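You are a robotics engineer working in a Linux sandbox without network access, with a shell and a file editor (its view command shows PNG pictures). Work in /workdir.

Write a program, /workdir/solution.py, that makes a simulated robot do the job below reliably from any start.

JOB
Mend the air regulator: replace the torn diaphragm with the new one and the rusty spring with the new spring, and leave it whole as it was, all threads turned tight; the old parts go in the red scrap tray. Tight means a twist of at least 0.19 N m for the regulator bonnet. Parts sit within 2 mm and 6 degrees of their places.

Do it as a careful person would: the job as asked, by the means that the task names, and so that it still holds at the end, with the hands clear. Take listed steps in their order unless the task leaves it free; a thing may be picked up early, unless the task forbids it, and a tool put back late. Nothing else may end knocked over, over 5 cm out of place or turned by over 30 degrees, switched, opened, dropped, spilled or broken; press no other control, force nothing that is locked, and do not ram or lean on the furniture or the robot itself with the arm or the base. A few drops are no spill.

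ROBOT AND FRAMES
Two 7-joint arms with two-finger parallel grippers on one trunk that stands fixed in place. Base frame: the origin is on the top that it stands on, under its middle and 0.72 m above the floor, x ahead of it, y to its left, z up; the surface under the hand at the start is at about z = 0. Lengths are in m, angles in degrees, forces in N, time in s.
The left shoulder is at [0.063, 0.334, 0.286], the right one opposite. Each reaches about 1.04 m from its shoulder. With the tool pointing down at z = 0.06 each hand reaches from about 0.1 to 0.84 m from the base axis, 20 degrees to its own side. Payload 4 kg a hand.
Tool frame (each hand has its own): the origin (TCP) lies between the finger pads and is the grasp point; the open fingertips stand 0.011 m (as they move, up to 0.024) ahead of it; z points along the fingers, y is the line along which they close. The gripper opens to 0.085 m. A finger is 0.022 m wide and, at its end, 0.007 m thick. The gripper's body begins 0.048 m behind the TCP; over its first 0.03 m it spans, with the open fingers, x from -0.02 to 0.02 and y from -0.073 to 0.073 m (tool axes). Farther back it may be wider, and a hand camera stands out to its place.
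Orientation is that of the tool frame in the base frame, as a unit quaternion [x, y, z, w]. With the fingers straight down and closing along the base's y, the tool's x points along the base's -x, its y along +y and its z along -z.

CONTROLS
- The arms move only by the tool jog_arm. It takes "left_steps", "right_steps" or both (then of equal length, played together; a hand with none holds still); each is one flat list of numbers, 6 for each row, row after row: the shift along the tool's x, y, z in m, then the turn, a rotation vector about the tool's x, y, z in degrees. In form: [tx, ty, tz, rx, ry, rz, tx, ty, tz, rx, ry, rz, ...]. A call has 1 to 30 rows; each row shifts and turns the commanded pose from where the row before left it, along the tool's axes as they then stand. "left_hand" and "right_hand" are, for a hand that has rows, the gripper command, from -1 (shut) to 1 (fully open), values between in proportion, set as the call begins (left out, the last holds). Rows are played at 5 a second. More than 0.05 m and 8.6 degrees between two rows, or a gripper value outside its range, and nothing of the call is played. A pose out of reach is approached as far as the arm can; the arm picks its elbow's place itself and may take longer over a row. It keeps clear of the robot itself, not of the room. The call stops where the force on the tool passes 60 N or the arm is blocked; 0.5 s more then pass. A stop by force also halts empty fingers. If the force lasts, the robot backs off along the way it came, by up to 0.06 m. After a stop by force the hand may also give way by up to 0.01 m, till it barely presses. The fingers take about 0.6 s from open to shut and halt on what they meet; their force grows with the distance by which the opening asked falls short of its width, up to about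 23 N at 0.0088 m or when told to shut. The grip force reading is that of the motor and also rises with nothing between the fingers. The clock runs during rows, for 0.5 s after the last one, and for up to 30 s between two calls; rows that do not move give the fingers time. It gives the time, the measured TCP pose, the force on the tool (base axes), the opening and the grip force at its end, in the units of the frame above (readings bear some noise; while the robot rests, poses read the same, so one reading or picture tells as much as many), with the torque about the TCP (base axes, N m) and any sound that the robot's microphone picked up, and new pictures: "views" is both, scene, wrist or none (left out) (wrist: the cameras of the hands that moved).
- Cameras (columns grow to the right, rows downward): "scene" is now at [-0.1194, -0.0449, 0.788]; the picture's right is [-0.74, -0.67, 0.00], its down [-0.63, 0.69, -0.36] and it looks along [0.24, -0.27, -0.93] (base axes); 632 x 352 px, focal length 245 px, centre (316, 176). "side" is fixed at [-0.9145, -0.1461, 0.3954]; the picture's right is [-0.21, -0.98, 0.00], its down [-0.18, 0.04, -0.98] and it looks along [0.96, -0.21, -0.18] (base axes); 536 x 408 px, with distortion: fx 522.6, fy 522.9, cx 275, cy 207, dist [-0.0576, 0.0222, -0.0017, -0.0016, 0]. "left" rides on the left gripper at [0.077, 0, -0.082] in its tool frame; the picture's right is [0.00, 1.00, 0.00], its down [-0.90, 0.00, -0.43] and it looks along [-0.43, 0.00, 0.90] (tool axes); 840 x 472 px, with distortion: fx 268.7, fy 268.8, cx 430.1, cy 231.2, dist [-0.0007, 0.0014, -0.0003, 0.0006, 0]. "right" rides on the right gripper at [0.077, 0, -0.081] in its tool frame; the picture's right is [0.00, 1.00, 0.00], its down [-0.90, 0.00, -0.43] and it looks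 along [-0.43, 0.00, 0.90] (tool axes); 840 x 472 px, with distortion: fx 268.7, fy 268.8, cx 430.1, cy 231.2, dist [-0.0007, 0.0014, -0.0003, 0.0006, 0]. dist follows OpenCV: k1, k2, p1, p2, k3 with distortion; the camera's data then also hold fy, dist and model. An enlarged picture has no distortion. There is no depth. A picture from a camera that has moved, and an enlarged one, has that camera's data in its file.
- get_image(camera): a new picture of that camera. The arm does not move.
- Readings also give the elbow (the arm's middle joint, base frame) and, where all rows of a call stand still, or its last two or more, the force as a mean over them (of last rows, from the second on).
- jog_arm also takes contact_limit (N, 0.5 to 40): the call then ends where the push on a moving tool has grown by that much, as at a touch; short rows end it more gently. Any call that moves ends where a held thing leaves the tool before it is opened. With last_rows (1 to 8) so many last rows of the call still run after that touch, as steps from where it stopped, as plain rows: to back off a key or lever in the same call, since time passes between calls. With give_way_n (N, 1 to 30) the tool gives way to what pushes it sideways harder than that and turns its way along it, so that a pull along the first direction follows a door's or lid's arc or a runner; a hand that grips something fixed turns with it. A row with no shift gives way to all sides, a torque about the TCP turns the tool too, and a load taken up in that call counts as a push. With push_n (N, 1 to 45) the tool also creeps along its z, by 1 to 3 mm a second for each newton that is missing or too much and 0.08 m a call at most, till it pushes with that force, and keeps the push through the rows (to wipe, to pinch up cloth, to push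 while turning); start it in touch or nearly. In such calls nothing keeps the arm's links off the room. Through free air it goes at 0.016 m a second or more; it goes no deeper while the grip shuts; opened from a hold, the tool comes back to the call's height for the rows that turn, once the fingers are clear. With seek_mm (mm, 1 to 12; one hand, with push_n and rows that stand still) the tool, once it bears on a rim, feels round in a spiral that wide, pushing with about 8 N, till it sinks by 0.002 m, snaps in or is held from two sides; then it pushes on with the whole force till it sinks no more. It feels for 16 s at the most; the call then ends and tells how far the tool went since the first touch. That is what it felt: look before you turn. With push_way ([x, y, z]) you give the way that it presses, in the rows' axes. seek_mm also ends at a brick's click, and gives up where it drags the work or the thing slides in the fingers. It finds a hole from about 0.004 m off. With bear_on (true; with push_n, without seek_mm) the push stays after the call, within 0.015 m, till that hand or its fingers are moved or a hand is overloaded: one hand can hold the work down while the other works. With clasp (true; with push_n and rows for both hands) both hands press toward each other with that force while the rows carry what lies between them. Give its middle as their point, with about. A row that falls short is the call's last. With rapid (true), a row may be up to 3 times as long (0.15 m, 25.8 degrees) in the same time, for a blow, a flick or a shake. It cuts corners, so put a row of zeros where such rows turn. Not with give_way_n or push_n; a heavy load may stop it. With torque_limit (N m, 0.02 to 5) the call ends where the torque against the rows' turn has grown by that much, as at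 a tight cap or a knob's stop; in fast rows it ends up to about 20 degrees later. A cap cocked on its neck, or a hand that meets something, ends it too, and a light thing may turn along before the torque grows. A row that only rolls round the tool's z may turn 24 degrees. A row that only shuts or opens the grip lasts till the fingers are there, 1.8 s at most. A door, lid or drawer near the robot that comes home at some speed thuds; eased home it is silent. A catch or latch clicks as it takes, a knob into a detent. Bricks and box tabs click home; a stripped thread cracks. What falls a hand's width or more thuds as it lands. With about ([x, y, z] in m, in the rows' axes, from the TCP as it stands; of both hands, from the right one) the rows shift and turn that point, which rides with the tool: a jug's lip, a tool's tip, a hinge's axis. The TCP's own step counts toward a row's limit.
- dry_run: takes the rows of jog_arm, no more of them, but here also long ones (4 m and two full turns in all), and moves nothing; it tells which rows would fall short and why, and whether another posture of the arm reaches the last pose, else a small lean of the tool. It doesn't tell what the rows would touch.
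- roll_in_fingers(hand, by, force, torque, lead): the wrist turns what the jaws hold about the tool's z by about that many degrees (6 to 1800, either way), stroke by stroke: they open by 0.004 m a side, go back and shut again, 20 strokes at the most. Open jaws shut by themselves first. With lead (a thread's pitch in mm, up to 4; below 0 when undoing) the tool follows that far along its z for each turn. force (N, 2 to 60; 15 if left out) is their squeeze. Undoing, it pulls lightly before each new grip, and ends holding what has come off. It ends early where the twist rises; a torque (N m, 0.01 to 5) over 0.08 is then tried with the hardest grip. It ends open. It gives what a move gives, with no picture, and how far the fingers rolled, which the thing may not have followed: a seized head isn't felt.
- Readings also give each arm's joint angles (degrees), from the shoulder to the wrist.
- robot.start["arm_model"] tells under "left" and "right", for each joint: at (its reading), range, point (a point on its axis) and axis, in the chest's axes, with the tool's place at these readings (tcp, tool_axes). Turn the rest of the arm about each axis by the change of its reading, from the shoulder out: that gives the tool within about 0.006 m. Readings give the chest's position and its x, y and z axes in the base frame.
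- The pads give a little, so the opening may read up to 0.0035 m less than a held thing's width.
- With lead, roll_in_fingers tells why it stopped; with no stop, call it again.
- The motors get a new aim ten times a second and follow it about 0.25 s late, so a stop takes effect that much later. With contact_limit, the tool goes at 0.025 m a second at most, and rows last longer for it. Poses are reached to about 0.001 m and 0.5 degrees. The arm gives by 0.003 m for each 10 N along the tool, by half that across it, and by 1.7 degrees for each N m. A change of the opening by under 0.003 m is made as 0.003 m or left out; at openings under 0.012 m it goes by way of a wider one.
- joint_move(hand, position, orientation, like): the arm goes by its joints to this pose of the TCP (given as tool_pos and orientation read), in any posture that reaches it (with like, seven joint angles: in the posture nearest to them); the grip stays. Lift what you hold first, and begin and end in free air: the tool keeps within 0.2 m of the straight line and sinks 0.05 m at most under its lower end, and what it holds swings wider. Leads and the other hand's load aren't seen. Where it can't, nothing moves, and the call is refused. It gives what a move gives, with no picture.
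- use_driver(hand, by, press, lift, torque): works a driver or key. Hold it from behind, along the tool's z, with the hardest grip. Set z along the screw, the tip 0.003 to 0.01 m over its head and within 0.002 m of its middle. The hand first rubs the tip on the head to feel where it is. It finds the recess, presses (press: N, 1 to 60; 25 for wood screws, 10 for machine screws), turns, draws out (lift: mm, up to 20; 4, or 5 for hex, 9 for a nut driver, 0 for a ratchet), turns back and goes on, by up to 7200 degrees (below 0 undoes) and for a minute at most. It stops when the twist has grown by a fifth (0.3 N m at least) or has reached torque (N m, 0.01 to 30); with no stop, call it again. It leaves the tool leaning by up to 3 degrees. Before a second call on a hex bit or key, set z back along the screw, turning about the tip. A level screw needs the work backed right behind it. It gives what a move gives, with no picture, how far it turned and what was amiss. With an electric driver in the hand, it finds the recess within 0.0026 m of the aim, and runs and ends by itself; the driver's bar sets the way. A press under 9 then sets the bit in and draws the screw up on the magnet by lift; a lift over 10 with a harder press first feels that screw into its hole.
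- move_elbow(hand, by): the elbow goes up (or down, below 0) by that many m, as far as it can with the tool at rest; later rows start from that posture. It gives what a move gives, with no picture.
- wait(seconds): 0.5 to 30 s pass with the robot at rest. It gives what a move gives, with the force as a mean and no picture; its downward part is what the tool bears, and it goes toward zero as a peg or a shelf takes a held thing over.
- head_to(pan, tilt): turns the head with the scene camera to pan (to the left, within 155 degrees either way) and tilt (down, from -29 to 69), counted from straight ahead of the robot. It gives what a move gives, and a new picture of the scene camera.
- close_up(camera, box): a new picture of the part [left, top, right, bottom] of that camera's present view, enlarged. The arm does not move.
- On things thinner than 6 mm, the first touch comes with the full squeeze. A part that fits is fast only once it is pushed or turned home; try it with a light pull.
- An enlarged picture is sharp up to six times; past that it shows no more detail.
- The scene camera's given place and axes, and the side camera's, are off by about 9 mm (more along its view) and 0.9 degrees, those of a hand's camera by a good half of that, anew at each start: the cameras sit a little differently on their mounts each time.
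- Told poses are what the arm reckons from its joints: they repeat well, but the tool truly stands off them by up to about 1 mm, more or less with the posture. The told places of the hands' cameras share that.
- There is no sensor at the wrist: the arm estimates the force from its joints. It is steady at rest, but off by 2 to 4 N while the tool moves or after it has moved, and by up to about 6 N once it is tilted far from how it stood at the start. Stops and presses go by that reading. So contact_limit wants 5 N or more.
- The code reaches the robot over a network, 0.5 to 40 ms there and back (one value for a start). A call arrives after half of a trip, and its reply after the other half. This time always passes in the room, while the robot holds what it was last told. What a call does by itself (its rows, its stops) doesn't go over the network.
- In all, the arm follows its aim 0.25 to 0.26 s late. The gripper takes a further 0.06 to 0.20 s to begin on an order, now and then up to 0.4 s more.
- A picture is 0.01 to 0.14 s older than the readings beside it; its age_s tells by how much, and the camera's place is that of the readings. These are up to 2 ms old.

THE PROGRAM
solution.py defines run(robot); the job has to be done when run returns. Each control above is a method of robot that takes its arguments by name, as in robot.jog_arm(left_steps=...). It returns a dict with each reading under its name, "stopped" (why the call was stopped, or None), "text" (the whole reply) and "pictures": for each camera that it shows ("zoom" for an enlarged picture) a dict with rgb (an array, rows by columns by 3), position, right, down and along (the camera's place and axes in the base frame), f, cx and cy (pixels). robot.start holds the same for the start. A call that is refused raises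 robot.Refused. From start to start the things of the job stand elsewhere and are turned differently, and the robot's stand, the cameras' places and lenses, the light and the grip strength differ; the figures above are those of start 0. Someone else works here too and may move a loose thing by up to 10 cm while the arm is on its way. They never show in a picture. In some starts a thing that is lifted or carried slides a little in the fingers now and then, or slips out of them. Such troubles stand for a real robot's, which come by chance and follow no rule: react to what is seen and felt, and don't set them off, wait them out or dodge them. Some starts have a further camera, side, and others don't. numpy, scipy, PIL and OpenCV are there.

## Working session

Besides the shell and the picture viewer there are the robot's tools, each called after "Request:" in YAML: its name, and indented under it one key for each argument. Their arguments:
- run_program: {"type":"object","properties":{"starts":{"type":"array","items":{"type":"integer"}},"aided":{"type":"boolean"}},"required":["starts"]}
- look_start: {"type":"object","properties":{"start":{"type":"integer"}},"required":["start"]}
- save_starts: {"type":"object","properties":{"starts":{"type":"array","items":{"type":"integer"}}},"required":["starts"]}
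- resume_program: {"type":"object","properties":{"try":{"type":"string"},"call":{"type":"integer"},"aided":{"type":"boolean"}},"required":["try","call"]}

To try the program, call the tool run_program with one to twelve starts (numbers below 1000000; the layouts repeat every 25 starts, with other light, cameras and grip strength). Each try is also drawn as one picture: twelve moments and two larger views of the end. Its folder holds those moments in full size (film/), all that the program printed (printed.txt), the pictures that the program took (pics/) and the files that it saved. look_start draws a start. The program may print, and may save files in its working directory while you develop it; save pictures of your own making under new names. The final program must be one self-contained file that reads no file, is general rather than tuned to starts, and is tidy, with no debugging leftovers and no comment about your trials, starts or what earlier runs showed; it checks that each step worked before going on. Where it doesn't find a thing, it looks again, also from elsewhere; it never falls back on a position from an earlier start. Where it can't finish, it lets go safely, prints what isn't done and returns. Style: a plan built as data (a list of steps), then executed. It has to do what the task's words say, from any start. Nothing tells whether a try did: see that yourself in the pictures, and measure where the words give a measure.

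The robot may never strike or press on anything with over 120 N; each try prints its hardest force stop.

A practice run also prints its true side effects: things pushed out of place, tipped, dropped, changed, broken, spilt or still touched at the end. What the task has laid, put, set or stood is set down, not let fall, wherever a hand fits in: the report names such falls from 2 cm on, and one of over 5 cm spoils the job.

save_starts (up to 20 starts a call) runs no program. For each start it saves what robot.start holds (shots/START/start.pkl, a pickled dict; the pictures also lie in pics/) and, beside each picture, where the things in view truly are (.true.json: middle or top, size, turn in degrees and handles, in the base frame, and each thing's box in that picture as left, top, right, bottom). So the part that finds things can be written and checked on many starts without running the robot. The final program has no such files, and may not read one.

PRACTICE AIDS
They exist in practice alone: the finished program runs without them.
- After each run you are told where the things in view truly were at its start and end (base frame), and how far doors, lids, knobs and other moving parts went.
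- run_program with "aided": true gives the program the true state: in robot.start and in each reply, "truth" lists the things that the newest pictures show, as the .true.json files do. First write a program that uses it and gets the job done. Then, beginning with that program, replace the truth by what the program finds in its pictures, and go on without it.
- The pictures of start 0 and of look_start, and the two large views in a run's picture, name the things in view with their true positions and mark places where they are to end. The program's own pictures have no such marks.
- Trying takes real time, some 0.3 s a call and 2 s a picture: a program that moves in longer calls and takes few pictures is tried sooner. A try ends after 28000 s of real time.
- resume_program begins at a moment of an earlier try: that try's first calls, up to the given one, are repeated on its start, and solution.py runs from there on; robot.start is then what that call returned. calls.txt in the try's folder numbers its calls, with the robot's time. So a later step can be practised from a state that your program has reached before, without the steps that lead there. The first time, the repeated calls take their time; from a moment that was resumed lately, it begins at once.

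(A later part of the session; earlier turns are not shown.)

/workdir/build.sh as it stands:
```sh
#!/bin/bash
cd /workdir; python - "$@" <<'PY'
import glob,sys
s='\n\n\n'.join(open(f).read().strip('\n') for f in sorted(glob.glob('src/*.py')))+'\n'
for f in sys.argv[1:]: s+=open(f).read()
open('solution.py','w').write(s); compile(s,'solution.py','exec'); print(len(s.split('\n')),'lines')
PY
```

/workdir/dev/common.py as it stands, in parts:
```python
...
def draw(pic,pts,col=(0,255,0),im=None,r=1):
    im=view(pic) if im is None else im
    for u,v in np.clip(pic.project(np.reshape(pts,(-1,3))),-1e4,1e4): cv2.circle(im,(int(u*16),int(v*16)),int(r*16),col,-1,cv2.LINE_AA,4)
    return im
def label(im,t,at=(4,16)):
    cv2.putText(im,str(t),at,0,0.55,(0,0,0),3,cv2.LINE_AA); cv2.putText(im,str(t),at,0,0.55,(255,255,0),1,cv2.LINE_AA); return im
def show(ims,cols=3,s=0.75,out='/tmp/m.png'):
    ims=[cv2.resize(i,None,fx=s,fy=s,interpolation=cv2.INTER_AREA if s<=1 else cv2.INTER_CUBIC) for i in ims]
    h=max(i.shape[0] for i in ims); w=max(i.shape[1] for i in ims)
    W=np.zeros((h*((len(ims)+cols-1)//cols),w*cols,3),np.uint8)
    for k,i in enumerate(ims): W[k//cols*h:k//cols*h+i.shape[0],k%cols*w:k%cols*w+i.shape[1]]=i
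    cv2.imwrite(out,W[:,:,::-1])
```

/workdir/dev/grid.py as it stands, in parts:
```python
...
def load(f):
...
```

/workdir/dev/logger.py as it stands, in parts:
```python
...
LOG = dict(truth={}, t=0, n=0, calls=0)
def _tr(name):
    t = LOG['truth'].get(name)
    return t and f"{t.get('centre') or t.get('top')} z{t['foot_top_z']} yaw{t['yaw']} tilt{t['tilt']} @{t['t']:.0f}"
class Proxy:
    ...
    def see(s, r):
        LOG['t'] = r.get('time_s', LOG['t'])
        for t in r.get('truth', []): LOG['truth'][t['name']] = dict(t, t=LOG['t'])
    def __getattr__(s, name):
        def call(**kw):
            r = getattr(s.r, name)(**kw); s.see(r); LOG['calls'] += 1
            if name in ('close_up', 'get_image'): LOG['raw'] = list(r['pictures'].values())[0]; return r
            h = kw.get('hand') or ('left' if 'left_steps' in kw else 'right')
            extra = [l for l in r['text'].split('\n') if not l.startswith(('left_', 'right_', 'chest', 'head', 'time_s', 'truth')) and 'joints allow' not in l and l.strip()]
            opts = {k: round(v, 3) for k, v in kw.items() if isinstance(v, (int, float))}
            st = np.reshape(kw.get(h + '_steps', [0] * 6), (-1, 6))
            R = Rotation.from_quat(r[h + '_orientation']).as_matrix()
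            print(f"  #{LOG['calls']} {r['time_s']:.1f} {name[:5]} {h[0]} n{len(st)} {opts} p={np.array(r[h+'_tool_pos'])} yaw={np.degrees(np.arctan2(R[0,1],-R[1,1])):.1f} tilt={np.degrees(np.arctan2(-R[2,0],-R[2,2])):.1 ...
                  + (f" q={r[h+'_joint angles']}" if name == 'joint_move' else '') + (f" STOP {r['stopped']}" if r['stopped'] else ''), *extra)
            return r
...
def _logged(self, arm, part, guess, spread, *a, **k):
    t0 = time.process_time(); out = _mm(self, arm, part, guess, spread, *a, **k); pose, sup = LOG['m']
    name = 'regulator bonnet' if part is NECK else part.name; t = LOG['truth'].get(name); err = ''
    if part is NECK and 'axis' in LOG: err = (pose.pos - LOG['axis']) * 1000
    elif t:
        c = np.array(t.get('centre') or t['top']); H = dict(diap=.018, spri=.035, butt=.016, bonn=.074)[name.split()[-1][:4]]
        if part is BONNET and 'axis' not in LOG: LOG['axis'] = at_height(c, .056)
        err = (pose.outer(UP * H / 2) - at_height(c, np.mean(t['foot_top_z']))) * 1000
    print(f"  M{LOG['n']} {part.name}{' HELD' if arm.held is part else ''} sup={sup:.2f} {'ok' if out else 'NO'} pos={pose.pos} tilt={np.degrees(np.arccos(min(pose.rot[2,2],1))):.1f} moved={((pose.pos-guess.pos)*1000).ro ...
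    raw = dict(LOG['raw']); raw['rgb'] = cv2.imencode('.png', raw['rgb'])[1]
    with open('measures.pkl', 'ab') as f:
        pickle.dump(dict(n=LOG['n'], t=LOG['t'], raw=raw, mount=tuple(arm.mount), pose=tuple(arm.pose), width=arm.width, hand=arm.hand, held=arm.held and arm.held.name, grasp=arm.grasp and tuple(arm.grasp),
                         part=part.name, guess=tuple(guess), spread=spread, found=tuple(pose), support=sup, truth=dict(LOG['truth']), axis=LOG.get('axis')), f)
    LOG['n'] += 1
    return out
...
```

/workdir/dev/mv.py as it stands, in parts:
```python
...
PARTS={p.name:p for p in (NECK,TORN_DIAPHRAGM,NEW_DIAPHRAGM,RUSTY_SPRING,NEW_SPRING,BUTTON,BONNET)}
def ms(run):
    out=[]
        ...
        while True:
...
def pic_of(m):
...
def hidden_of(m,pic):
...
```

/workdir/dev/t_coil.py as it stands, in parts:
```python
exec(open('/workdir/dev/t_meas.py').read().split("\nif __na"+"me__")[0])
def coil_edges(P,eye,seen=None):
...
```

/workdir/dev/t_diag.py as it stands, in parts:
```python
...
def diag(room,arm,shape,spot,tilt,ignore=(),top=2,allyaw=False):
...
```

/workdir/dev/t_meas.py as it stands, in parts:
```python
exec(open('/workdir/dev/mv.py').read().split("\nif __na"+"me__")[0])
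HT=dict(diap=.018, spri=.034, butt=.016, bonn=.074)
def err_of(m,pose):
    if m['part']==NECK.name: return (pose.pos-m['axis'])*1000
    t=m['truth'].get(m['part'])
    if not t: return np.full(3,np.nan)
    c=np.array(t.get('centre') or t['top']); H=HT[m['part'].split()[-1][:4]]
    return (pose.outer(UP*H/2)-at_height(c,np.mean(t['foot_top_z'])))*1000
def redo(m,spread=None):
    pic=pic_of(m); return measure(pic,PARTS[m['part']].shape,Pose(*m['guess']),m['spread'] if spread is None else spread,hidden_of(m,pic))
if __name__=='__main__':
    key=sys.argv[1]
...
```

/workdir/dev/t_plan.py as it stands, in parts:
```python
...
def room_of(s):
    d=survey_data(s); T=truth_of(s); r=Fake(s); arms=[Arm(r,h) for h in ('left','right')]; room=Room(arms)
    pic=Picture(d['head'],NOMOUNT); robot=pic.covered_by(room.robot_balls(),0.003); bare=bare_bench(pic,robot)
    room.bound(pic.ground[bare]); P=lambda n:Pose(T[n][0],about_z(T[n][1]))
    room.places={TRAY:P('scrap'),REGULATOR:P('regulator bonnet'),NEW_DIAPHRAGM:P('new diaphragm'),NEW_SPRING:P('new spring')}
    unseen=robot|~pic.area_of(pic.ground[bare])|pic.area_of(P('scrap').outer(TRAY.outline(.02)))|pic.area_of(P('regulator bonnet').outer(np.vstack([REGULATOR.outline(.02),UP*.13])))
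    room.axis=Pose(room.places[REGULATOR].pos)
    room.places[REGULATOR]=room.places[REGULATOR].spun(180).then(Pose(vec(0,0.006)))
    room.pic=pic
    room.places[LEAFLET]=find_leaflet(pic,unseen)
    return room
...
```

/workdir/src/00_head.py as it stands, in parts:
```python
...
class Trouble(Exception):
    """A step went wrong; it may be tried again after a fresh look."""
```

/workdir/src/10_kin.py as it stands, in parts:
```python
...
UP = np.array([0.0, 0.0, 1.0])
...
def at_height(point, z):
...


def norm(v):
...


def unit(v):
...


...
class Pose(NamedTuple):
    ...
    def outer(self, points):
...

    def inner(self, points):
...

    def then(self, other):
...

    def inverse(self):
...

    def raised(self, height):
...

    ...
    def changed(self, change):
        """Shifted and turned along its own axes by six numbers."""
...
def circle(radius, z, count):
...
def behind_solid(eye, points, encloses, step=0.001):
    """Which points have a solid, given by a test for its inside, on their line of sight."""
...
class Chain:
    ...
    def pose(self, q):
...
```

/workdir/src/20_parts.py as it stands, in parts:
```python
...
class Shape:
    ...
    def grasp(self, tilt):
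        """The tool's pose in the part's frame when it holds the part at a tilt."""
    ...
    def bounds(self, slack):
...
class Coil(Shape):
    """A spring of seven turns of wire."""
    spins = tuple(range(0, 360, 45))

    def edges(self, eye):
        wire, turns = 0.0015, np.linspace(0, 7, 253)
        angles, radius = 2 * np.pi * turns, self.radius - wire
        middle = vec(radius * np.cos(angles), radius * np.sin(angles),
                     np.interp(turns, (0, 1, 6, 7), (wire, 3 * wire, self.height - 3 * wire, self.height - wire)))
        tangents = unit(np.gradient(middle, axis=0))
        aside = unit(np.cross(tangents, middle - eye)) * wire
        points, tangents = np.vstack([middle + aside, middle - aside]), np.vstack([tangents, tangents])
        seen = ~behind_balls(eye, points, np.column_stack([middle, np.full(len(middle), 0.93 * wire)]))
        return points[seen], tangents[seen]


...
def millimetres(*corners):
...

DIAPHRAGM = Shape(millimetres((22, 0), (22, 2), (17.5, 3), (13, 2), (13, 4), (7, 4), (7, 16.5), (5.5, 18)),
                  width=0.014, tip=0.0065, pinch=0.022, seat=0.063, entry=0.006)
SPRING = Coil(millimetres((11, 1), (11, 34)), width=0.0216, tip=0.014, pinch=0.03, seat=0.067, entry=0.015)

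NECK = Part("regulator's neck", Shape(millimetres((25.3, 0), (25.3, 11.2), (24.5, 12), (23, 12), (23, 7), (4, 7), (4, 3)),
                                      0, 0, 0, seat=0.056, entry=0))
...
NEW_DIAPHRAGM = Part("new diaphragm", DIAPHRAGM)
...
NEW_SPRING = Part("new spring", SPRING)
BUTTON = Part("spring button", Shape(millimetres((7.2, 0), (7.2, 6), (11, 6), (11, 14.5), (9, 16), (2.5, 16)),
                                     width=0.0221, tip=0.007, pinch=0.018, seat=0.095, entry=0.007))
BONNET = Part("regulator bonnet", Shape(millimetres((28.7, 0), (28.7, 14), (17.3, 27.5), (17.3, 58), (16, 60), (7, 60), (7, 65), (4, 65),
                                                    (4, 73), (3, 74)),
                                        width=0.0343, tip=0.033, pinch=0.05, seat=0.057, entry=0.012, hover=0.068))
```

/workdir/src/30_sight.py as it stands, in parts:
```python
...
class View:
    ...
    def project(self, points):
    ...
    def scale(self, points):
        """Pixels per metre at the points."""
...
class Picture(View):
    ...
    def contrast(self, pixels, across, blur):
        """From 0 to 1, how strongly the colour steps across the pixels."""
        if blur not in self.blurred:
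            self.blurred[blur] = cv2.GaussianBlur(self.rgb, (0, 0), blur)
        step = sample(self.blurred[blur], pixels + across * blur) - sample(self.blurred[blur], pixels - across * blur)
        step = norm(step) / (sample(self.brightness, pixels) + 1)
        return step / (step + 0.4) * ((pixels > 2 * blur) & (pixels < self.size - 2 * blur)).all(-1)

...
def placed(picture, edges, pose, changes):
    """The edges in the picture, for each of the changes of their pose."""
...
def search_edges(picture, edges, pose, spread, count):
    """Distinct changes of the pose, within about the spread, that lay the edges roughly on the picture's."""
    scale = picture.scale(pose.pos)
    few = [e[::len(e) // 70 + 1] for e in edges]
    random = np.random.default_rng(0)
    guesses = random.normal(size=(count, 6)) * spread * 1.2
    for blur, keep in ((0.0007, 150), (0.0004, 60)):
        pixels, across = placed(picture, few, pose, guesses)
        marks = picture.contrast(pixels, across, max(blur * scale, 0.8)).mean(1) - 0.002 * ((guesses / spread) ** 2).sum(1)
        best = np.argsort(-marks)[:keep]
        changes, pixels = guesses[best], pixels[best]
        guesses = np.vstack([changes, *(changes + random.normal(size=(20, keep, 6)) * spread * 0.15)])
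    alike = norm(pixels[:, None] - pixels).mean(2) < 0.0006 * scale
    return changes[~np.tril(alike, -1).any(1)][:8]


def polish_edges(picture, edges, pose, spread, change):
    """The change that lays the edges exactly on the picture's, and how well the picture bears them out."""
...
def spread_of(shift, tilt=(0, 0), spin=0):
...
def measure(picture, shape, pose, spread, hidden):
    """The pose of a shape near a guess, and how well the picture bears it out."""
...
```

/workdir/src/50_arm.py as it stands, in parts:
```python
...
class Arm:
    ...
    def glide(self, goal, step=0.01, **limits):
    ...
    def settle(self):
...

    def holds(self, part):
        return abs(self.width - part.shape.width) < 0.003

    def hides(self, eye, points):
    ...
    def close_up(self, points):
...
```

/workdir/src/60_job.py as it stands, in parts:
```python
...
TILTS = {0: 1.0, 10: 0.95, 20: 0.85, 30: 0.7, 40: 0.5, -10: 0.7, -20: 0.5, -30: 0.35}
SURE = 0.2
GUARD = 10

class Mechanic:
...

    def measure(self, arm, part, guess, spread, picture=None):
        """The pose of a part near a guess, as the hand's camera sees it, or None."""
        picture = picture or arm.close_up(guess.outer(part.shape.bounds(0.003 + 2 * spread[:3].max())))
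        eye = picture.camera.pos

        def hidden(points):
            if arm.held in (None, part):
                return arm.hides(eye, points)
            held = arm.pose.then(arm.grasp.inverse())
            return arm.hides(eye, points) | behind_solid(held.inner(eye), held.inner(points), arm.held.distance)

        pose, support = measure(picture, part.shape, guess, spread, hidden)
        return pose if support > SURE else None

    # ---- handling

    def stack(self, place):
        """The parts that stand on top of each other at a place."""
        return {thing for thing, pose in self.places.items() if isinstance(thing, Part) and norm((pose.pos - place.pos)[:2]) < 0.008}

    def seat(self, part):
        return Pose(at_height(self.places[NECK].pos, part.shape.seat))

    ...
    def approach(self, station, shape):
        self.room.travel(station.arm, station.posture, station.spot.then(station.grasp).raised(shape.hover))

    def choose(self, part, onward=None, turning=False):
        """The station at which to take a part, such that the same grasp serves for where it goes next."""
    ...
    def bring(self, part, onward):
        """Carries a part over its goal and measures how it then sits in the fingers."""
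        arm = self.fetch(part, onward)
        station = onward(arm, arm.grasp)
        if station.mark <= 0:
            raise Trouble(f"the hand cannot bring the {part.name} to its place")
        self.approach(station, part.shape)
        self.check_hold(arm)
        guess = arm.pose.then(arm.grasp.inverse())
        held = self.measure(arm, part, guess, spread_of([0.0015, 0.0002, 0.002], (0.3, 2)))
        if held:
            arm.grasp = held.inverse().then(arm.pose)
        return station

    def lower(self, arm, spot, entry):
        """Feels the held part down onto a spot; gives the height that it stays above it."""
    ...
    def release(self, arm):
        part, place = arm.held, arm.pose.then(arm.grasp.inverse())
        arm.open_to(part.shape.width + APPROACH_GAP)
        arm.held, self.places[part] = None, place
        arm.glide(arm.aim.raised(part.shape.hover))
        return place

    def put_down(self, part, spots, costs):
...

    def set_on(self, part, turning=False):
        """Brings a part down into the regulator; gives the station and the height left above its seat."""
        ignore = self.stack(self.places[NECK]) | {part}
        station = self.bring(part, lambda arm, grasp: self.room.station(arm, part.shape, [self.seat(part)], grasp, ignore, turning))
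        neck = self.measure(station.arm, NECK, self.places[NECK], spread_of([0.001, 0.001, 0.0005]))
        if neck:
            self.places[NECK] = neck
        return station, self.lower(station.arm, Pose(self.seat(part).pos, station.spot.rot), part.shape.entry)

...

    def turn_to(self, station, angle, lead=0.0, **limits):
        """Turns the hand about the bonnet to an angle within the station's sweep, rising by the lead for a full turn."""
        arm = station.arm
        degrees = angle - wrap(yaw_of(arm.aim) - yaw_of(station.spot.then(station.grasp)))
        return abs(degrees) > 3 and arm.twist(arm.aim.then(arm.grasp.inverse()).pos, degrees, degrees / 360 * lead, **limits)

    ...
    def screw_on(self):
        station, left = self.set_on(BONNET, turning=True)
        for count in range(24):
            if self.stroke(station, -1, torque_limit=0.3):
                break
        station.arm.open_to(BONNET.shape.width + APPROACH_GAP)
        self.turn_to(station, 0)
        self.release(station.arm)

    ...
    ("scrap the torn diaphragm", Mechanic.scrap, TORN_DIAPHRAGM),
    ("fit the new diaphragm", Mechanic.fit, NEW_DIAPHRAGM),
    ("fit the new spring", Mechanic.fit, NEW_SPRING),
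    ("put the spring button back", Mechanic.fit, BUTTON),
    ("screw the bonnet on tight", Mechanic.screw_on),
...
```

```bash
cd /workdir && python - <<'EOF'
s=open('src/20_parts.py').read()
s=s.replace("wire, turns = 0.0015, np.linspace(0, 7, 253)","wire, turns = 0.00153, np.linspace(0, 7, 253)")
s=s.replace("np.interp(turns, (0, 1, 6, 7), (wire, 3 * wire, self.height - 3 * wire, self.height - wire)))","np.interp(turns, (0, 1, 6, 7), (0.0017, 0.0042, self.height - 0.0042, self.height - 0.0017)))")
s=s.replace("millimetres((11, 1), (11, 34))","millimetres((10.8, 0), (10.8, 34))")
open('src/20_parts.py','w').write(s)
EOF
cat > dev/t_prof.py <<'EOF'
exec(open('/workdir/dev/t_meas.py').read().split("\nif __na"+"me__")[0])
import dataclasses
key=sys.argv[1]; items=[]
for run in sys.argv[2:]:
    for m in ms(run):
        if key not in m['part']: continue
        shape=PARTS[m['part']].shape; held=m['held']==m['part']; pic=pic_of(m); hid=hidden_of(m,pic); pose=Pose(*m['guess'])
        if not held: pose=Pose(at_height(pose.pos,.056 if key=='neck' else m['truth'][m['part']]['foot_top_z'][0]),pose.rot)
        spread=spread_of([.002,.002,.002] if held else [.002,.002,.0004],(1,3) if held else (0.3,0.3))
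        f,sup=measure(pic,shape,pose,spread,hid)
        if sup>.28 and pic.scale(pose.pos)>4000: items.append([m,pic,hid,pose,np.r_[pose.inner(f.pos),Rotation.from_matrix(pose.rot.T@f.rot).as_rotvec()],spread])
P0=np.array(shape.profile).ravel()*1000; P=P0.copy(); n=len(P)
def rims(P): r,z=P.reshape(-1,2).T/1000; c=circle(r,z,48).reshape(-1,3); return c,unit(np.cross(UP,c))
for it in range(10):
    A=np.zeros((n,n)); b=np.zeros(n); sups=[]; sh=dataclasses.replace(shape,profile=tuple(map(tuple,P.reshape(-1,2)/1000)))
    for item in items:
        m,pic,hid,at,ch,spread=item; eye=at.changed(ch).inner(pic.camera.pos); p,t=rims(P); s=~behind_solid(eye,p,sh.encloses)&~hid(at.changed(ch).outer(p))
        ch,sup=polish_edges(pic,(p[s],t[s]),at,spread,ch); item[4]=ch; sups.append(sup)
        px,ac=placed(pic,(p[s],t[s]),at,ch+np.vstack([np.zeros(6),np.eye(6)*1e-5])); scale=pic.scale(at.pos)
        off=np.linspace(-1,1,21)*(.0008 if it<4 else .0004)*scale; c=pic.contrast(px[0,:,None]+ac[0,:,None]*off[:,None],ac[0,:,None],1.); best=c.argmax(1); e=off[best]
        w=c.max(1)*(abs(best-10)<10)/(1+(2.5*e/off[-1])**2)*30/len(e)/(1e-4*scale)**2
        J=((px[1:]-px[0])*ac[0]).sum(-1)/1e-5
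        K=np.array([((pic.project(at.changed(ch).outer(rims(P+d)[0][s]))-px[0])*ac[0]).sum(-1)/.01 for d in np.eye(n)*.01])
        Hi=np.linalg.inv(J*w@J.T+np.diag(spread**-2)); C=K*w@J.T
        A+=K*w@K.T-C@Hi@C.T; b+=K*w@e-C@Hi@(J*w@e-ch/spread**2)
    P=P+np.linalg.solve(A+np.eye(n)*4,b-4*(P-P0))
    if it in (0,9): print(len(items),P.round(2).reshape(-1,2).tolist(),np.mean(sups).round(3))
print('sd',np.sqrt(np.diag(np.linalg.inv(A+np.eye(n)*4))).round(2))
EOF
for k in button diaphragm neck bonnet; do echo $k; python dev/t_prof.py $k 019_start{0,3,9,17}; done
```

```text
button
12 [[7.68, 0.56], [7.2, 6.0], [11.11, 5.86], [11.12, 14.47], [9.1, 16.13], [2.48, 16.01]] 0.353
12 [[7.48, 0.08], [7.2, 6.0], [11.11, 6.02], [11.11, 14.61], [9.05, 16.16], [2.5, 16.11]] 0.357
sd [0.24 0.39 0.5  0.5  0.04 0.25 0.03 0.22 0.03 0.22 0.03 0.22]
diaphragm
24 [[21.89, 0.47], [22.01, 2.33], [17.5, 3.38], [12.91, 2.27], [13.03, 4.32], [7.0, 4.36], [7.02, 16.81], [5.53, 18.35]] 0.457
24 [[21.78, 0.45], [22.01, 2.31], [17.48, 3.35], [12.88, 2.21], [13.04, 4.32], [6.99, 4.33], [7.03, 16.81], [5.52, 18.33]] 0.462
sd [0.04 0.16 0.03 0.15 0.03 0.15 0.04 0.16 0.02 0.15 0.03 0.15 0.02 0.14 0.02 0.14]
neck
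10 [[25.08, 0.14], [25.18, 11.14], [24.34, 12.2], [22.89, 12.17], [23.26, 6.46], [3.96, 7.17], [4.1, 3.45]] 0.34
10 [[25.08, 0.03], [25.1, 10.58], [24.33, 12.12], [22.93, 12.13], [22.39, 7.05], [3.95, 7.08], [4.18, 3.88]] 0.384
sd [0.06 0.2  0.05 0.18 0.04 0.17 0.04 0.17 0.12 0.21 0.02 0.18 0.17 0.24]
bonnet
0 [[28.7, 0.0], [28.7, 14.0], [17.3, 27.5], [17.3, 58.0], [16.0, 60.0], [7.0, 60.0], [7.0, 65.0], [4.0, 65.0], [4.0, 73.0], [3.0, 74.0]] nan
0 [[28.7, 0.0], [28.7, 14.0], [17.3, 27.5], [17.3, 58.0], [16.0, 60.0], [7.0, 60.0], [7.0, 65.0], [4.0, 65.0], [4.0, 73.0], [3.0, 74.0]] nan
sd [0.5 0.5 0.5 0.5 0.5 0.5 0.5 0.5 0.5 0.5 0.5 0.5 0.5 0.5 0.5 0.5 0.5 0.5 0.5 0.5]
numpy/_core/fromnumeric.py:3860: RuntimeWarning: Mean of empty slice.
  return _methods._mean(a, axis=axis, dtype=dtype,
numpy/_core/_methods.py:144: RuntimeWarning: invalid value encountered in scalar divide
  ret = ret.dtype.type(ret / rcount)
```

```bash
cd /workdir && python - <<'EOF'
s=open('src/20_parts.py').read()
s=s.replace("millimetres((22, 0), (22, 2), (17.5, 3), (13, 2),","millimetres((21.8, 0), (22, 2), (17.5, 3), (13, 2),")
s=s.replace("millimetres((25.3, 0), (25.3, 11.2), (24.5, 12), (23, 12), (23, 7), (4, 7), (4, 3))","millimetres((25.1, 0), (25.1, 11), (24.3, 12), (22.9, 12), (22.4, 11), (22.4, 7), (4, 7), (4, 4))")
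s=s.replace("millimetres((7.2, 0), (7.2, 6), (11, 6), (11, 14.5), (9, 16), (2.5, 16))","millimetres((7.2, 0.5), (7.2, 6), (11.1, 6), (11.1, 14.5), (9, 16), (2.5, 16))")
open('src/20_parts.py','w').write(s)
EOF
cat > dev/t_rel.py <<'EOF'
exec(open('/workdir/dev/t_meas.py').read().split("\nif __na"+"me__")[0])
import collections
def spread_for(m):
    return spread_of([.0015,.0005,.002],(.5,2.5)) if m['held']==m['part'] else m['spread']
def job(a):
    run,n=a; m=ms(run)[n]; pic=pic_of(m); hid=hidden_of(m,pic); sh=PARTS[m['part']].shape; sp=spread_for(m); rng=np.random.default_rng(n); out=[]
    base=Pose(*m['found']); base=Pose(base.pos,Pose(*m['guess']).rot); t0=time.time()
    for k in range(4):
        g=base.changed(rng.normal(size=6)*sp*[1,1,.5,1,1,0]*.8); out.append(measure(pic,sh,g,sp,hid))
    best=max(out,key=lambda o:o[1]); d=[norm(pic.project(o[0].outer(UP*sh.height/2))-pic.project(best[0].outer(UP*sh.height/2)))/pic.scale(base.pos)*1000 for o in out]
    return run,n,m['part'],best[1],np.array(d),[o[1] for o in out],(time.time()-t0)/4
if __name__=='__main__':
    from multiprocessing import Pool
    cv2.setNumThreads(1)
    jobs=[(run,m['n']) for run in sys.argv[2:] for m in ms(run) if sys.argv[1] in m['part']+'*' and np.abs(err_of(m,Pose(*m['found']))).max()<7]
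    C=collections.defaultdict(list)
    for run,n,part,s,d,ss,t in Pool(2).map(job,jobs):
        C[part.split()[-1]].append(((d>.4).sum(),s,t))
        if (d>.4).any(): print(run,n,part,d.round(1),np.round(ss,2))
    for k,v in C.items(): v=np.array(v); print(k,'bad',int(v[:,0].sum()),'of',len(v)*4,'support min/med',v[:,1].min().round(2),np.median(v[:,1]).round(2),'t',v[:,2].mean().round(2))
EOF
OMP_NUM_THREADS=1 python dev/t_rel.py '*' 019_start{0,3,9,17}
```

```text
019_start0 5 new spring [4.7 5.3 0.  0.6] [0.19 0.19 0.2  0.19]
019_start0 20 regulator's neck [0.  0.  0.  1.1] [0.37 0.38 0.38 0.12]
019_start0 23 new diaphragm [0.7 0.  0.  0. ] [0.23 0.49 0.49 0.5 ]
019_start3 3 new spring [2.3 0.  0.1 0. ] [0.22 0.26 0.26 0.26]
019_start3 26 regulator's neck [1.6 0.  1.7 0. ] [0.17 0.32 0.19 0.32]
019_start3 27 spring button [0.  0.  0.7 0. ] [0.29 0.3  0.14 0.3 ]
019_start17 4 new spring [0.  0.6 0.  1. ] [0.28 0.27 0.28 0.27]
bonnet bad 0 of 96 support min/med 0.34 0.41 t 0.24
diaphragm bad 1 of 96 support min/med 0.38 0.46 t 0.23
spring bad 6 of 64 support min/med 0.2 0.3 t 0.95
button bad 1 of 48 support min/med 0.3 0.36 t 0.22
neck bad 3 of 40 support min/med 0.32 0.37 t 0.23
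```

```bash
cd /workdir && cp src/30_sight.py /tmp/sight0.py; try() { cp /tmp/sight0.py src/30_sight.py; sed -i "$1" src/30_sight.py; echo "== $1"; OMP_NUM_THREADS=1 python dev/t_rel.py '*' 019_start{0,3,9,17} | grep bad | tr '\n' '|'; echo; }
try 's/((0.0007, 150), (0.0004, 60))/((0.0005, 300), (0.0003, 100))/; s/\[:8\]/[:14]/; s/< 0.0006 \* scale/< 0.0004 * scale/'
try 's/((0.0007, 150), (0.0004, 60))/((0.0005, 300), (0.0003, 100))/; s/\[:8\]/[:14]/; s/< 0.0006 \* scale/< 0.0004 * scale/; s/step + 0.4/step + 0.15/'
cp /tmp/sight0.py src/30_sight.py
```

```text
== s/((0.0007, 150), (0.0004, 60))/((0.0005, 300), (0.0003, 100))/; s/\[:8\]/[:14]/; s/< 0.0006 \* scale/< 0.0004 * scale/
bonnet bad 0 of 96 support min/med 0.34 0.41 t 0.28|diaphragm bad 1 of 96 support min/med 0.38 0.46 t 0.27|spring bad 7 of 64 support min/med 0.2 0.3 t 1.51|button bad 1 of 48 support min/med 0.3 0.36 t 0.25|neck bad 1 of 40 support min/med 0.32 0.37 t 0.27|
== s/((0.0007, 150), (0.0004, 60))/((0.0005, 300), (0.0003, 100))/; s/\[:8\]/[:14]/; s/< 0.0006 \* scale/< 0.0004 * scale/; s/step + 0.4/step + 0.15/
bonnet bad 0 of 96 support min/med 0.41 0.51 t 0.27|diaphragm bad 1 of 96 support min/med 0.48 0.58 t 0.26|spring bad 8 of 64 support min/med 0.28 0.38 t 1.48|button bad 0 of 48 support min/med 0.42 0.5 t 0.25|neck bad 1 of 40 support min/med 0.39 0.51 t 0.26|
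```

```bash
cd /workdir && sed -i 's/((0.0007, 150), (0.0004, 60))/((0.0005, 300), (0.0003, 100))/; s/\[:8\]/[:14]/; s/< 0.0006 \* scale/< 0.0004 * scale/; s/step + 0.4/step + 0.2/' src/30_sight.py && python - <<'EOF'
exec(open('/workdir/dev/t_meas.py').read().split("\nif __na"+"me__")[0])
ims=[]
for run,n in (('019_start0',5),('019_start3',3),('019_start17',4),('019_start9',6)):
    m=ms(run)[n]; pose,s=redo(m); pic=pic_of(m); im=draw(pic,pose.outer(circle(np.full(2,.0108),np.array([0,.034]),24)),r=.8); c=pic.project(pose.outer(UP*.017)).astype(int); x0=np.clip(c[0]-130,0,580); y0=np.clip(c[1]-130,0,212)
    ims.append(label(im[y0:y0+260,x0:x0+260].copy(),f'{s:.2f} {pic.scale(pose.pos):.0f}',(4,250))); print(err_of(m,pose),m['truth']['new spring'])
show(ims,4,1.6)
EOF
```

```text
[-1.0606 -0.0216 -0.0192] {'name': 'new spring', 'centre': [0.194, -0.158, 0.017], 'size': [0.022, 0.022, 0.034], 'yaw': 166.0, 'tilt': 0, 'foot_top_z': [0.0, 0.034], 't': 27.6}
[-1.0736 -1.4506 -0.0347] {'name': 'new spring', 'centre': [0.207, 0.083, 0.017], 'size': [0.022, 0.022, 0.034], 'yaw': -87.0, 'tilt': 0, 'foot_top_z': [0.0, 0.034], 't': 23.6}
[-1.7079 -3.0372 -0.0795] {'name': 'new spring', 'centre': [0.003, -0.259, 0.017], 'size': [0.022, 0.022, 0.034], 'yaw': 97.0, 'tilt': 0, 'foot_top_z': [0.0, 0.034], 't': 29.2}
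[-0.7536  0.7156 -0.0254] {'name': 'new spring', 'centre': [0.047, -0.088, 0.017], 'size': [0.022, 0.022, 0.034], 'yaw': -168.0, 'tilt': 0, 'foot_top_z': [0.0, 0.034], 't': 27.1}
```

View /tmp/m.png

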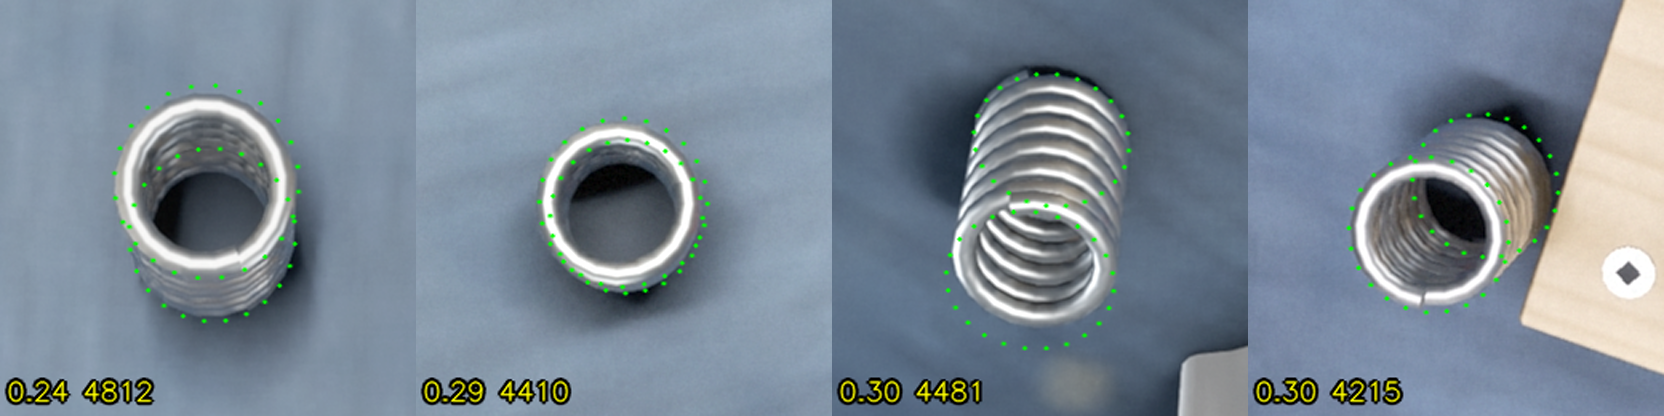

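```bash
cd /workdir && python - <<'EOF'
s=open('src/20_parts.py').read()
s=s.replace("wire, turns = 0.00153, np.linspace(0, 7, 253)","wire, turns = 0.00153, np.interp(np.arange(331), (0, 60, 240, 330), (0, 1, 6, 7))")
s=s.replace('"""A spring of seven turns of wire."""','"""A spring of seven turns of wire. The end turns are traced more densely, as the others look all alike."""')
open('src/20_parts.py','w').write(s)

s=open('src/60_job.py').read()
a=s.index("    def measure(self"); b=s.index("    # ---- handling")
s=s[:a]+'''    def measure(self, arm, part, guess, spread):
        """The pose of a part near a guess, as the hand's camera sees it, or None."""
        picture = arm.close_up(guess.outer(part.shape.bounds(0.003 + 2 * spread[:3].max())))
        eye, others = picture.camera.pos, self.places | ({arm.held: arm.load()} if arm.held else {})

        def hidden(points):
            return np.any([arm.hides(eye, points)] + [
                behind_solid(pose.inner(eye), pose.inner(points), other.shape.encloses) for other, pose in others.items()
                if isinstance(other, Part) and other is not part and norm(pose.pos - guess.pos) < 0.1], axis=0)

        pose, support = measure(picture, part.shape, guess, spread, hidden)
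        return pose if support > SURE else None

'''+s[b:]
s=s.replace("SURE = 0.2\n","SURE = 0.22\n")
s=s.replace("arm.pose.then(arm.grasp.inverse())","arm.load()")
s=s.replace("station.spot.then(station.grasp).raised(shape.hover))\n","station.spot.then(station.grasp).raised(shape.hover))\n        station.arm.settle()\n")
s=s.replace("spread_of([0.0015, 0.0002, 0.002], (0.3, 2)))","spread_of([0.002, 0.0005, 0.002], (0.5, 3)))")
a=s.index("    def set_on(self"); b=s.index("    def turn_to(self")
s=s[:a]+'''    def set_on(self, part, base, turning=False):
        """Brings a part down on its base in the regulator, aiming a little aside wherever it has caught on a rim."""
        ignore, aside = self.stack(self.places[NECK]) | {part}, np.zeros(3)
        for _ in range(4):
            station = self.bring(part, lambda arm, grasp: self.room.station(arm, part.shape, [self.seat(part)], grasp, ignore, turning))
            arm = station.arm
            self.places[base] = self.measure(arm, base, self.places[base], spread_of([0.0015, 0.0015, 0.0007])) or self.places[base]
            spot = Pose(at_height(self.places[base].pos, self.places[base].pos[2] - base.shape.seat + part.shape.seat) + aside, station.spot.rot)
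            left = self.lower(arm, spot, part.shape.entry)
            print(f"  left {left:.4f}")
            if left < (0.007 if turning else 0.002):
                return station
            arm.glide(arm.aim.raised(part.shape.hover))
            held = self.measure(arm, part, arm.load(), spread_of([0.002, 0.0005, 0.002], (0.5, 4)))
            if held:
                lean = at_height(held.rot[:, 2] - arm.load().rot[:, 2], 0)
                aside += unit(lean) * min(norm(lean) / 0.05, 1) * 0.0007
                arm.grasp = held.inverse().then(arm.pose)
        raise Trouble(f"the {part.name} does not go home")

    def fit(self, part, base):
        arm = self.set_on(part, base).arm
        place = self.release(arm)
        arm.settle()
        neck = self.measure(arm, NECK, self.places[NECK], spread_of([0.001, 0.001, 0.0007]))
        pose = self.measure(arm, part, place, spread_of([0.001, 0.001, 0.001], (1.5, 1.5)))
        if pose and neck:
            print("  off", (pose.pos - neck.pos) * 1000 - UP * (part.shape.seat - NECK.shape.seat) * 1000)
            self.places[part] = Pose(pose.pos)

'''+s[b:]
s=s.replace("station, left = self.set_on(BONNET, turning=True)","station = self.set_on(BONNET, NECK, turning=True)")
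s=s.replace("Mechanic.fit, NEW_DIAPHRAGM)","Mechanic.fit, NEW_DIAPHRAGM, NECK)").replace("Mechanic.fit, NEW_SPRING)","Mechanic.fit, NEW_SPRING, NEW_DIAPHRAGM)").replace("Mechanic.fit, BUTTON)","Mechanic.fit, BUTTON, NEW_SPRING)")
s=s.replace("        arm.glide(arm.aim.raised(part.shape.hover))\n        return place\n","        arm.glide(arm.aim.raised(part.shape.hover))\n        return place\n")
open('src/60_job.py','w').write(s)

s=open('src/50_arm.py').read()
s=s.replace('''    def holds(self, part):''','''    def load(self):
        """The pose of the part that the hand holds."""
        return self.pose.then(self.grasp.inverse())

    def holds(self, part):''')
open('src/50_arm.py','w').write(s)

s=open('dev/logger.py').read()
s=s.replace('''z{t['foot_top_z']} yaw{t['yaw']} tilt{t['tilt']} @''','''z{t.get('foot_top_z')} yaw{t.get('yaw')} tilt{t.get('tilt')} @''')
s=s.replace("mount=tuple(arm.mount),","camera=tuple(arm.camera), places={k.name: tuple(v) for k, v in self.places.items() if v},")
s=s.replace('''(f" STOP {r['stopped']}" if r['stopped'] else ''), *extra)''','''(f" STOP {r['stopped'][:100]}" if r['stopped'] else ''), *[l[:200] for l in extra if not r['stopped'] or r['stopped'][:30] not in l])''')
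s=s.replace("spri=.035","spri=.034")
s=s.replace("        for t in r.get('truth', []): LOG['truth'][t['name']] = dict(t, t=LOG['t'])","""        for t in r.get('truth', []):
            old = LOG['truth'].get(t['name']); LOG['truth'][t['name']] = dict(t, t=LOG['t'])
            if old and t['name'] in ('scrap',) and norm(np.array(old['top']) - t['top']) > .003: print('  MOVED tray', old['top'], t['top'], LOG['t'])""")
s=s.replace("            if name in ('close_up', 'get_image'): LOG['raw'] = list(r['pictures'].values())[0]; return r\n","            if name in ('close_up', 'get_image'): LOG['raw'] = list(r['pictures'].values())[0]; return r\n            if name == 'wait': return r\n")
open('dev/logger.py','w').write(s)
EOF
sed -i "s/Picture(d\['head'\],NOMOUNT)/Picture(d['head'],told_pose(d['head']))/" dev/t_plan.py dev/t_survey.py; cat dev/t_survey.py; OMP_NUM_THREADS=1 python dev/t_rel.py 'spring' 019_start{0,3,9,17}; python dev/t_survey.py | tail -26; ./build.sh dev/logger.py
```

```text
exec(open('/workdir/dev/common.py').read())
ims=[]
for s in map(int,sys.argv[1:]) if len(sys.argv)>1 else range(25):
    d=survey_data(s); st=pickle.load(open(f'shots/{s}/start.pkl','rb')); T=truth_of(s)
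    t0=time.time(); pic=Picture(d['head'],told_pose(d['head']))
    balls=np.vstack([MAST]+[Chain(st,h).balls(np.array(st[h+'_joint angles']),hand_balls(.085)) for h in ('left','right')])
    robot=pic.covered_by(balls,0.003); bare=bare_bench(pic,robot)
    bench=pic.area_of(pic.ground[bare]); print(s,end=': ')
    tray=find_tray(pic,robot); unseen=robot|~bench|pic.area_of(tray.outer(tray_outline(.005)))
    board=find_board(pic,unseen); unseen|=pic.area_of(board.outer(np.vstack([board_outline(.01),UP*.13])))
    leaf=find_leaflet(pic,unseen)
    im=view(pic); im[bare]=im[bare]*0.6+np.array([0,60,0]); im[robot]//=2
    for p,o,n,m in ((tray,tray_outline,'scrap',180),(leaf,leaflet_outline,'regulator leaflet',360),(board,board_outline,'regulator bonnet',180)):
        if p is None: print('NONE',n,end=' '); continue
        draw(pic,p.outer(o(0)),(255,0,255),im)
        if n in T: print(n[-6:],((p.pos-T[n][0])[:2]*1000).round(),round((np.degrees(np.arctan2(p.rot[1,0],p.rot[0,0]))-T[n][1]+m/2)%m-m/2),end=' | ')
    print(round(time.time()-t0,1)); ims.append(label(im,s))
show(ims,5 if len(ims)>9 else 3,0.62 if len(ims)>9 else 1)
019_start0 5 new spring [0.5 0.  0.5 0.5] [0.3  0.3  0.29 0.3 ]
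019_start3 3 new spring [0.4 0.3 0.5 0. ] [0.3  0.33 0.32 0.33]
spring bad 4 of 64 support min/med 0.29 0.38 t 1.71
button bad 0 of 48 support min/med 0.39 0.46 t 0.25
0: 1389 linesTraceback (most recent call last):
  File "/workdir/dev/t_survey.py", line 9, in <module>
    tray=find_tray(pic,robot); unseen=robot|~bench|pic.area_of(tray.outer(tray_outline(.005)))
                                                                          ^^^^^^^^^^^^
NameError: name 'tray_outline' is not defined. Did you mean: 'fit_outline'?
```

```bash
cd /workdir && sed -i 's/tray_outline/TRAY.outline/g; s/board_outline/REGULATOR.outline/g' dev/t_survey.py && python dev/t_survey.py | cut -c1-120
```

```text
0: scrap [11. 35.] 2 | eaflet [-11.   6.] 0 | bonnet [ 2. 15.] 2 | 0.7
1: scrap [ 12. -15.] 0 | bonnet [ 20. -19.] -1 | 0.8
2: scrap [ 3. -7.] 0 | eaflet [-10. -22.] -1 | bonnet [-3. -9.] 0 | 0.7
3: scrap [8. 6.] 0 | eaflet [-13.   4.] -2 | bonnet [3. 1.] 0 | 0.7
4: scrap [-11. -13.] 0 | bonnet [ -1. -13.] 0 | 0.7
5: scrap [ 4. -4.] 0 | eaflet [-21.  -9.] -1 | bonnet [-4. -7.] 1 | 0.7
6: scrap [12. -7.] 0 | eaflet [ -8. -15.] -2 | bonnet [  2. -10.] 0 | 0.7
7: scrap [10.  8.] -89 | bonnet [ 1. 12.] 0 | 0.7
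8: scrap [-7. 11.] 0 | bonnet [11. 10.] 0 | 0.7
9: scrap [22. 18.] -1 | bonnet [30. 14.] 0 | 0.7
10: scrap [ 26. -13.] 2 | eaflet [  4. -20.] -1 | bonnet [ 19. -15.] 1 | 0.7
11: scrap [-11.   2.] -1 | bonnet [ -2. -12.] 0 | 0.7
12: scrap [-6.  9.] -1 | bonnet [ 3. 12.] 0 | 0.7
13: scrap [-5. -5.] -1 | eaflet [-13. -12.] -3 | bonnet [-9.  1.] 0 | 0.7
14: scrap [  1. -17.] 0 | eaflet [-21. -17.] -2 | bonnet [-11. -15.] 0 | 0.7
15: scrap [-6. -1.] -1 | eaflet [-24.  -9.] -2 | bonnet [-10.  -6.] 1 | 0.7
16: scrap [ 6. -7.] 1 | bonnet [6. 3.] -1 | 0.7
17: scrap [15. 35.] -77 | eaflet [-8. 10.] 0 | bonnet [ 1. 13.] 1 | 0.7
18: scrap [-14.   7.] 0 | bonnet [-11.  16.] -1 | 0.7
19: scrap [-3.  7.] 0 | bonnet [10. -1.] 1 | 0.7
20: scrap [7. 5.] 0 | bonnet [16.  0.] 0 | 0.7
21: scrap [  6. -13.] 1 | bonnet [19. -9.] 0 | 0.7
22: scrap [-4.  5.] -1 | bonnet [9. 5.] 0 | 0.7
23: scrap [ 7. 16.] -90 | eaflet [-19. -20.] -2 | bonnet [-6. -9.] 0 | 0.7
24: scrap [-18.  15.] 0 | eaflet [-23. -10.] -1 | bonnet [-11.   7.] 0 | 0.7
```

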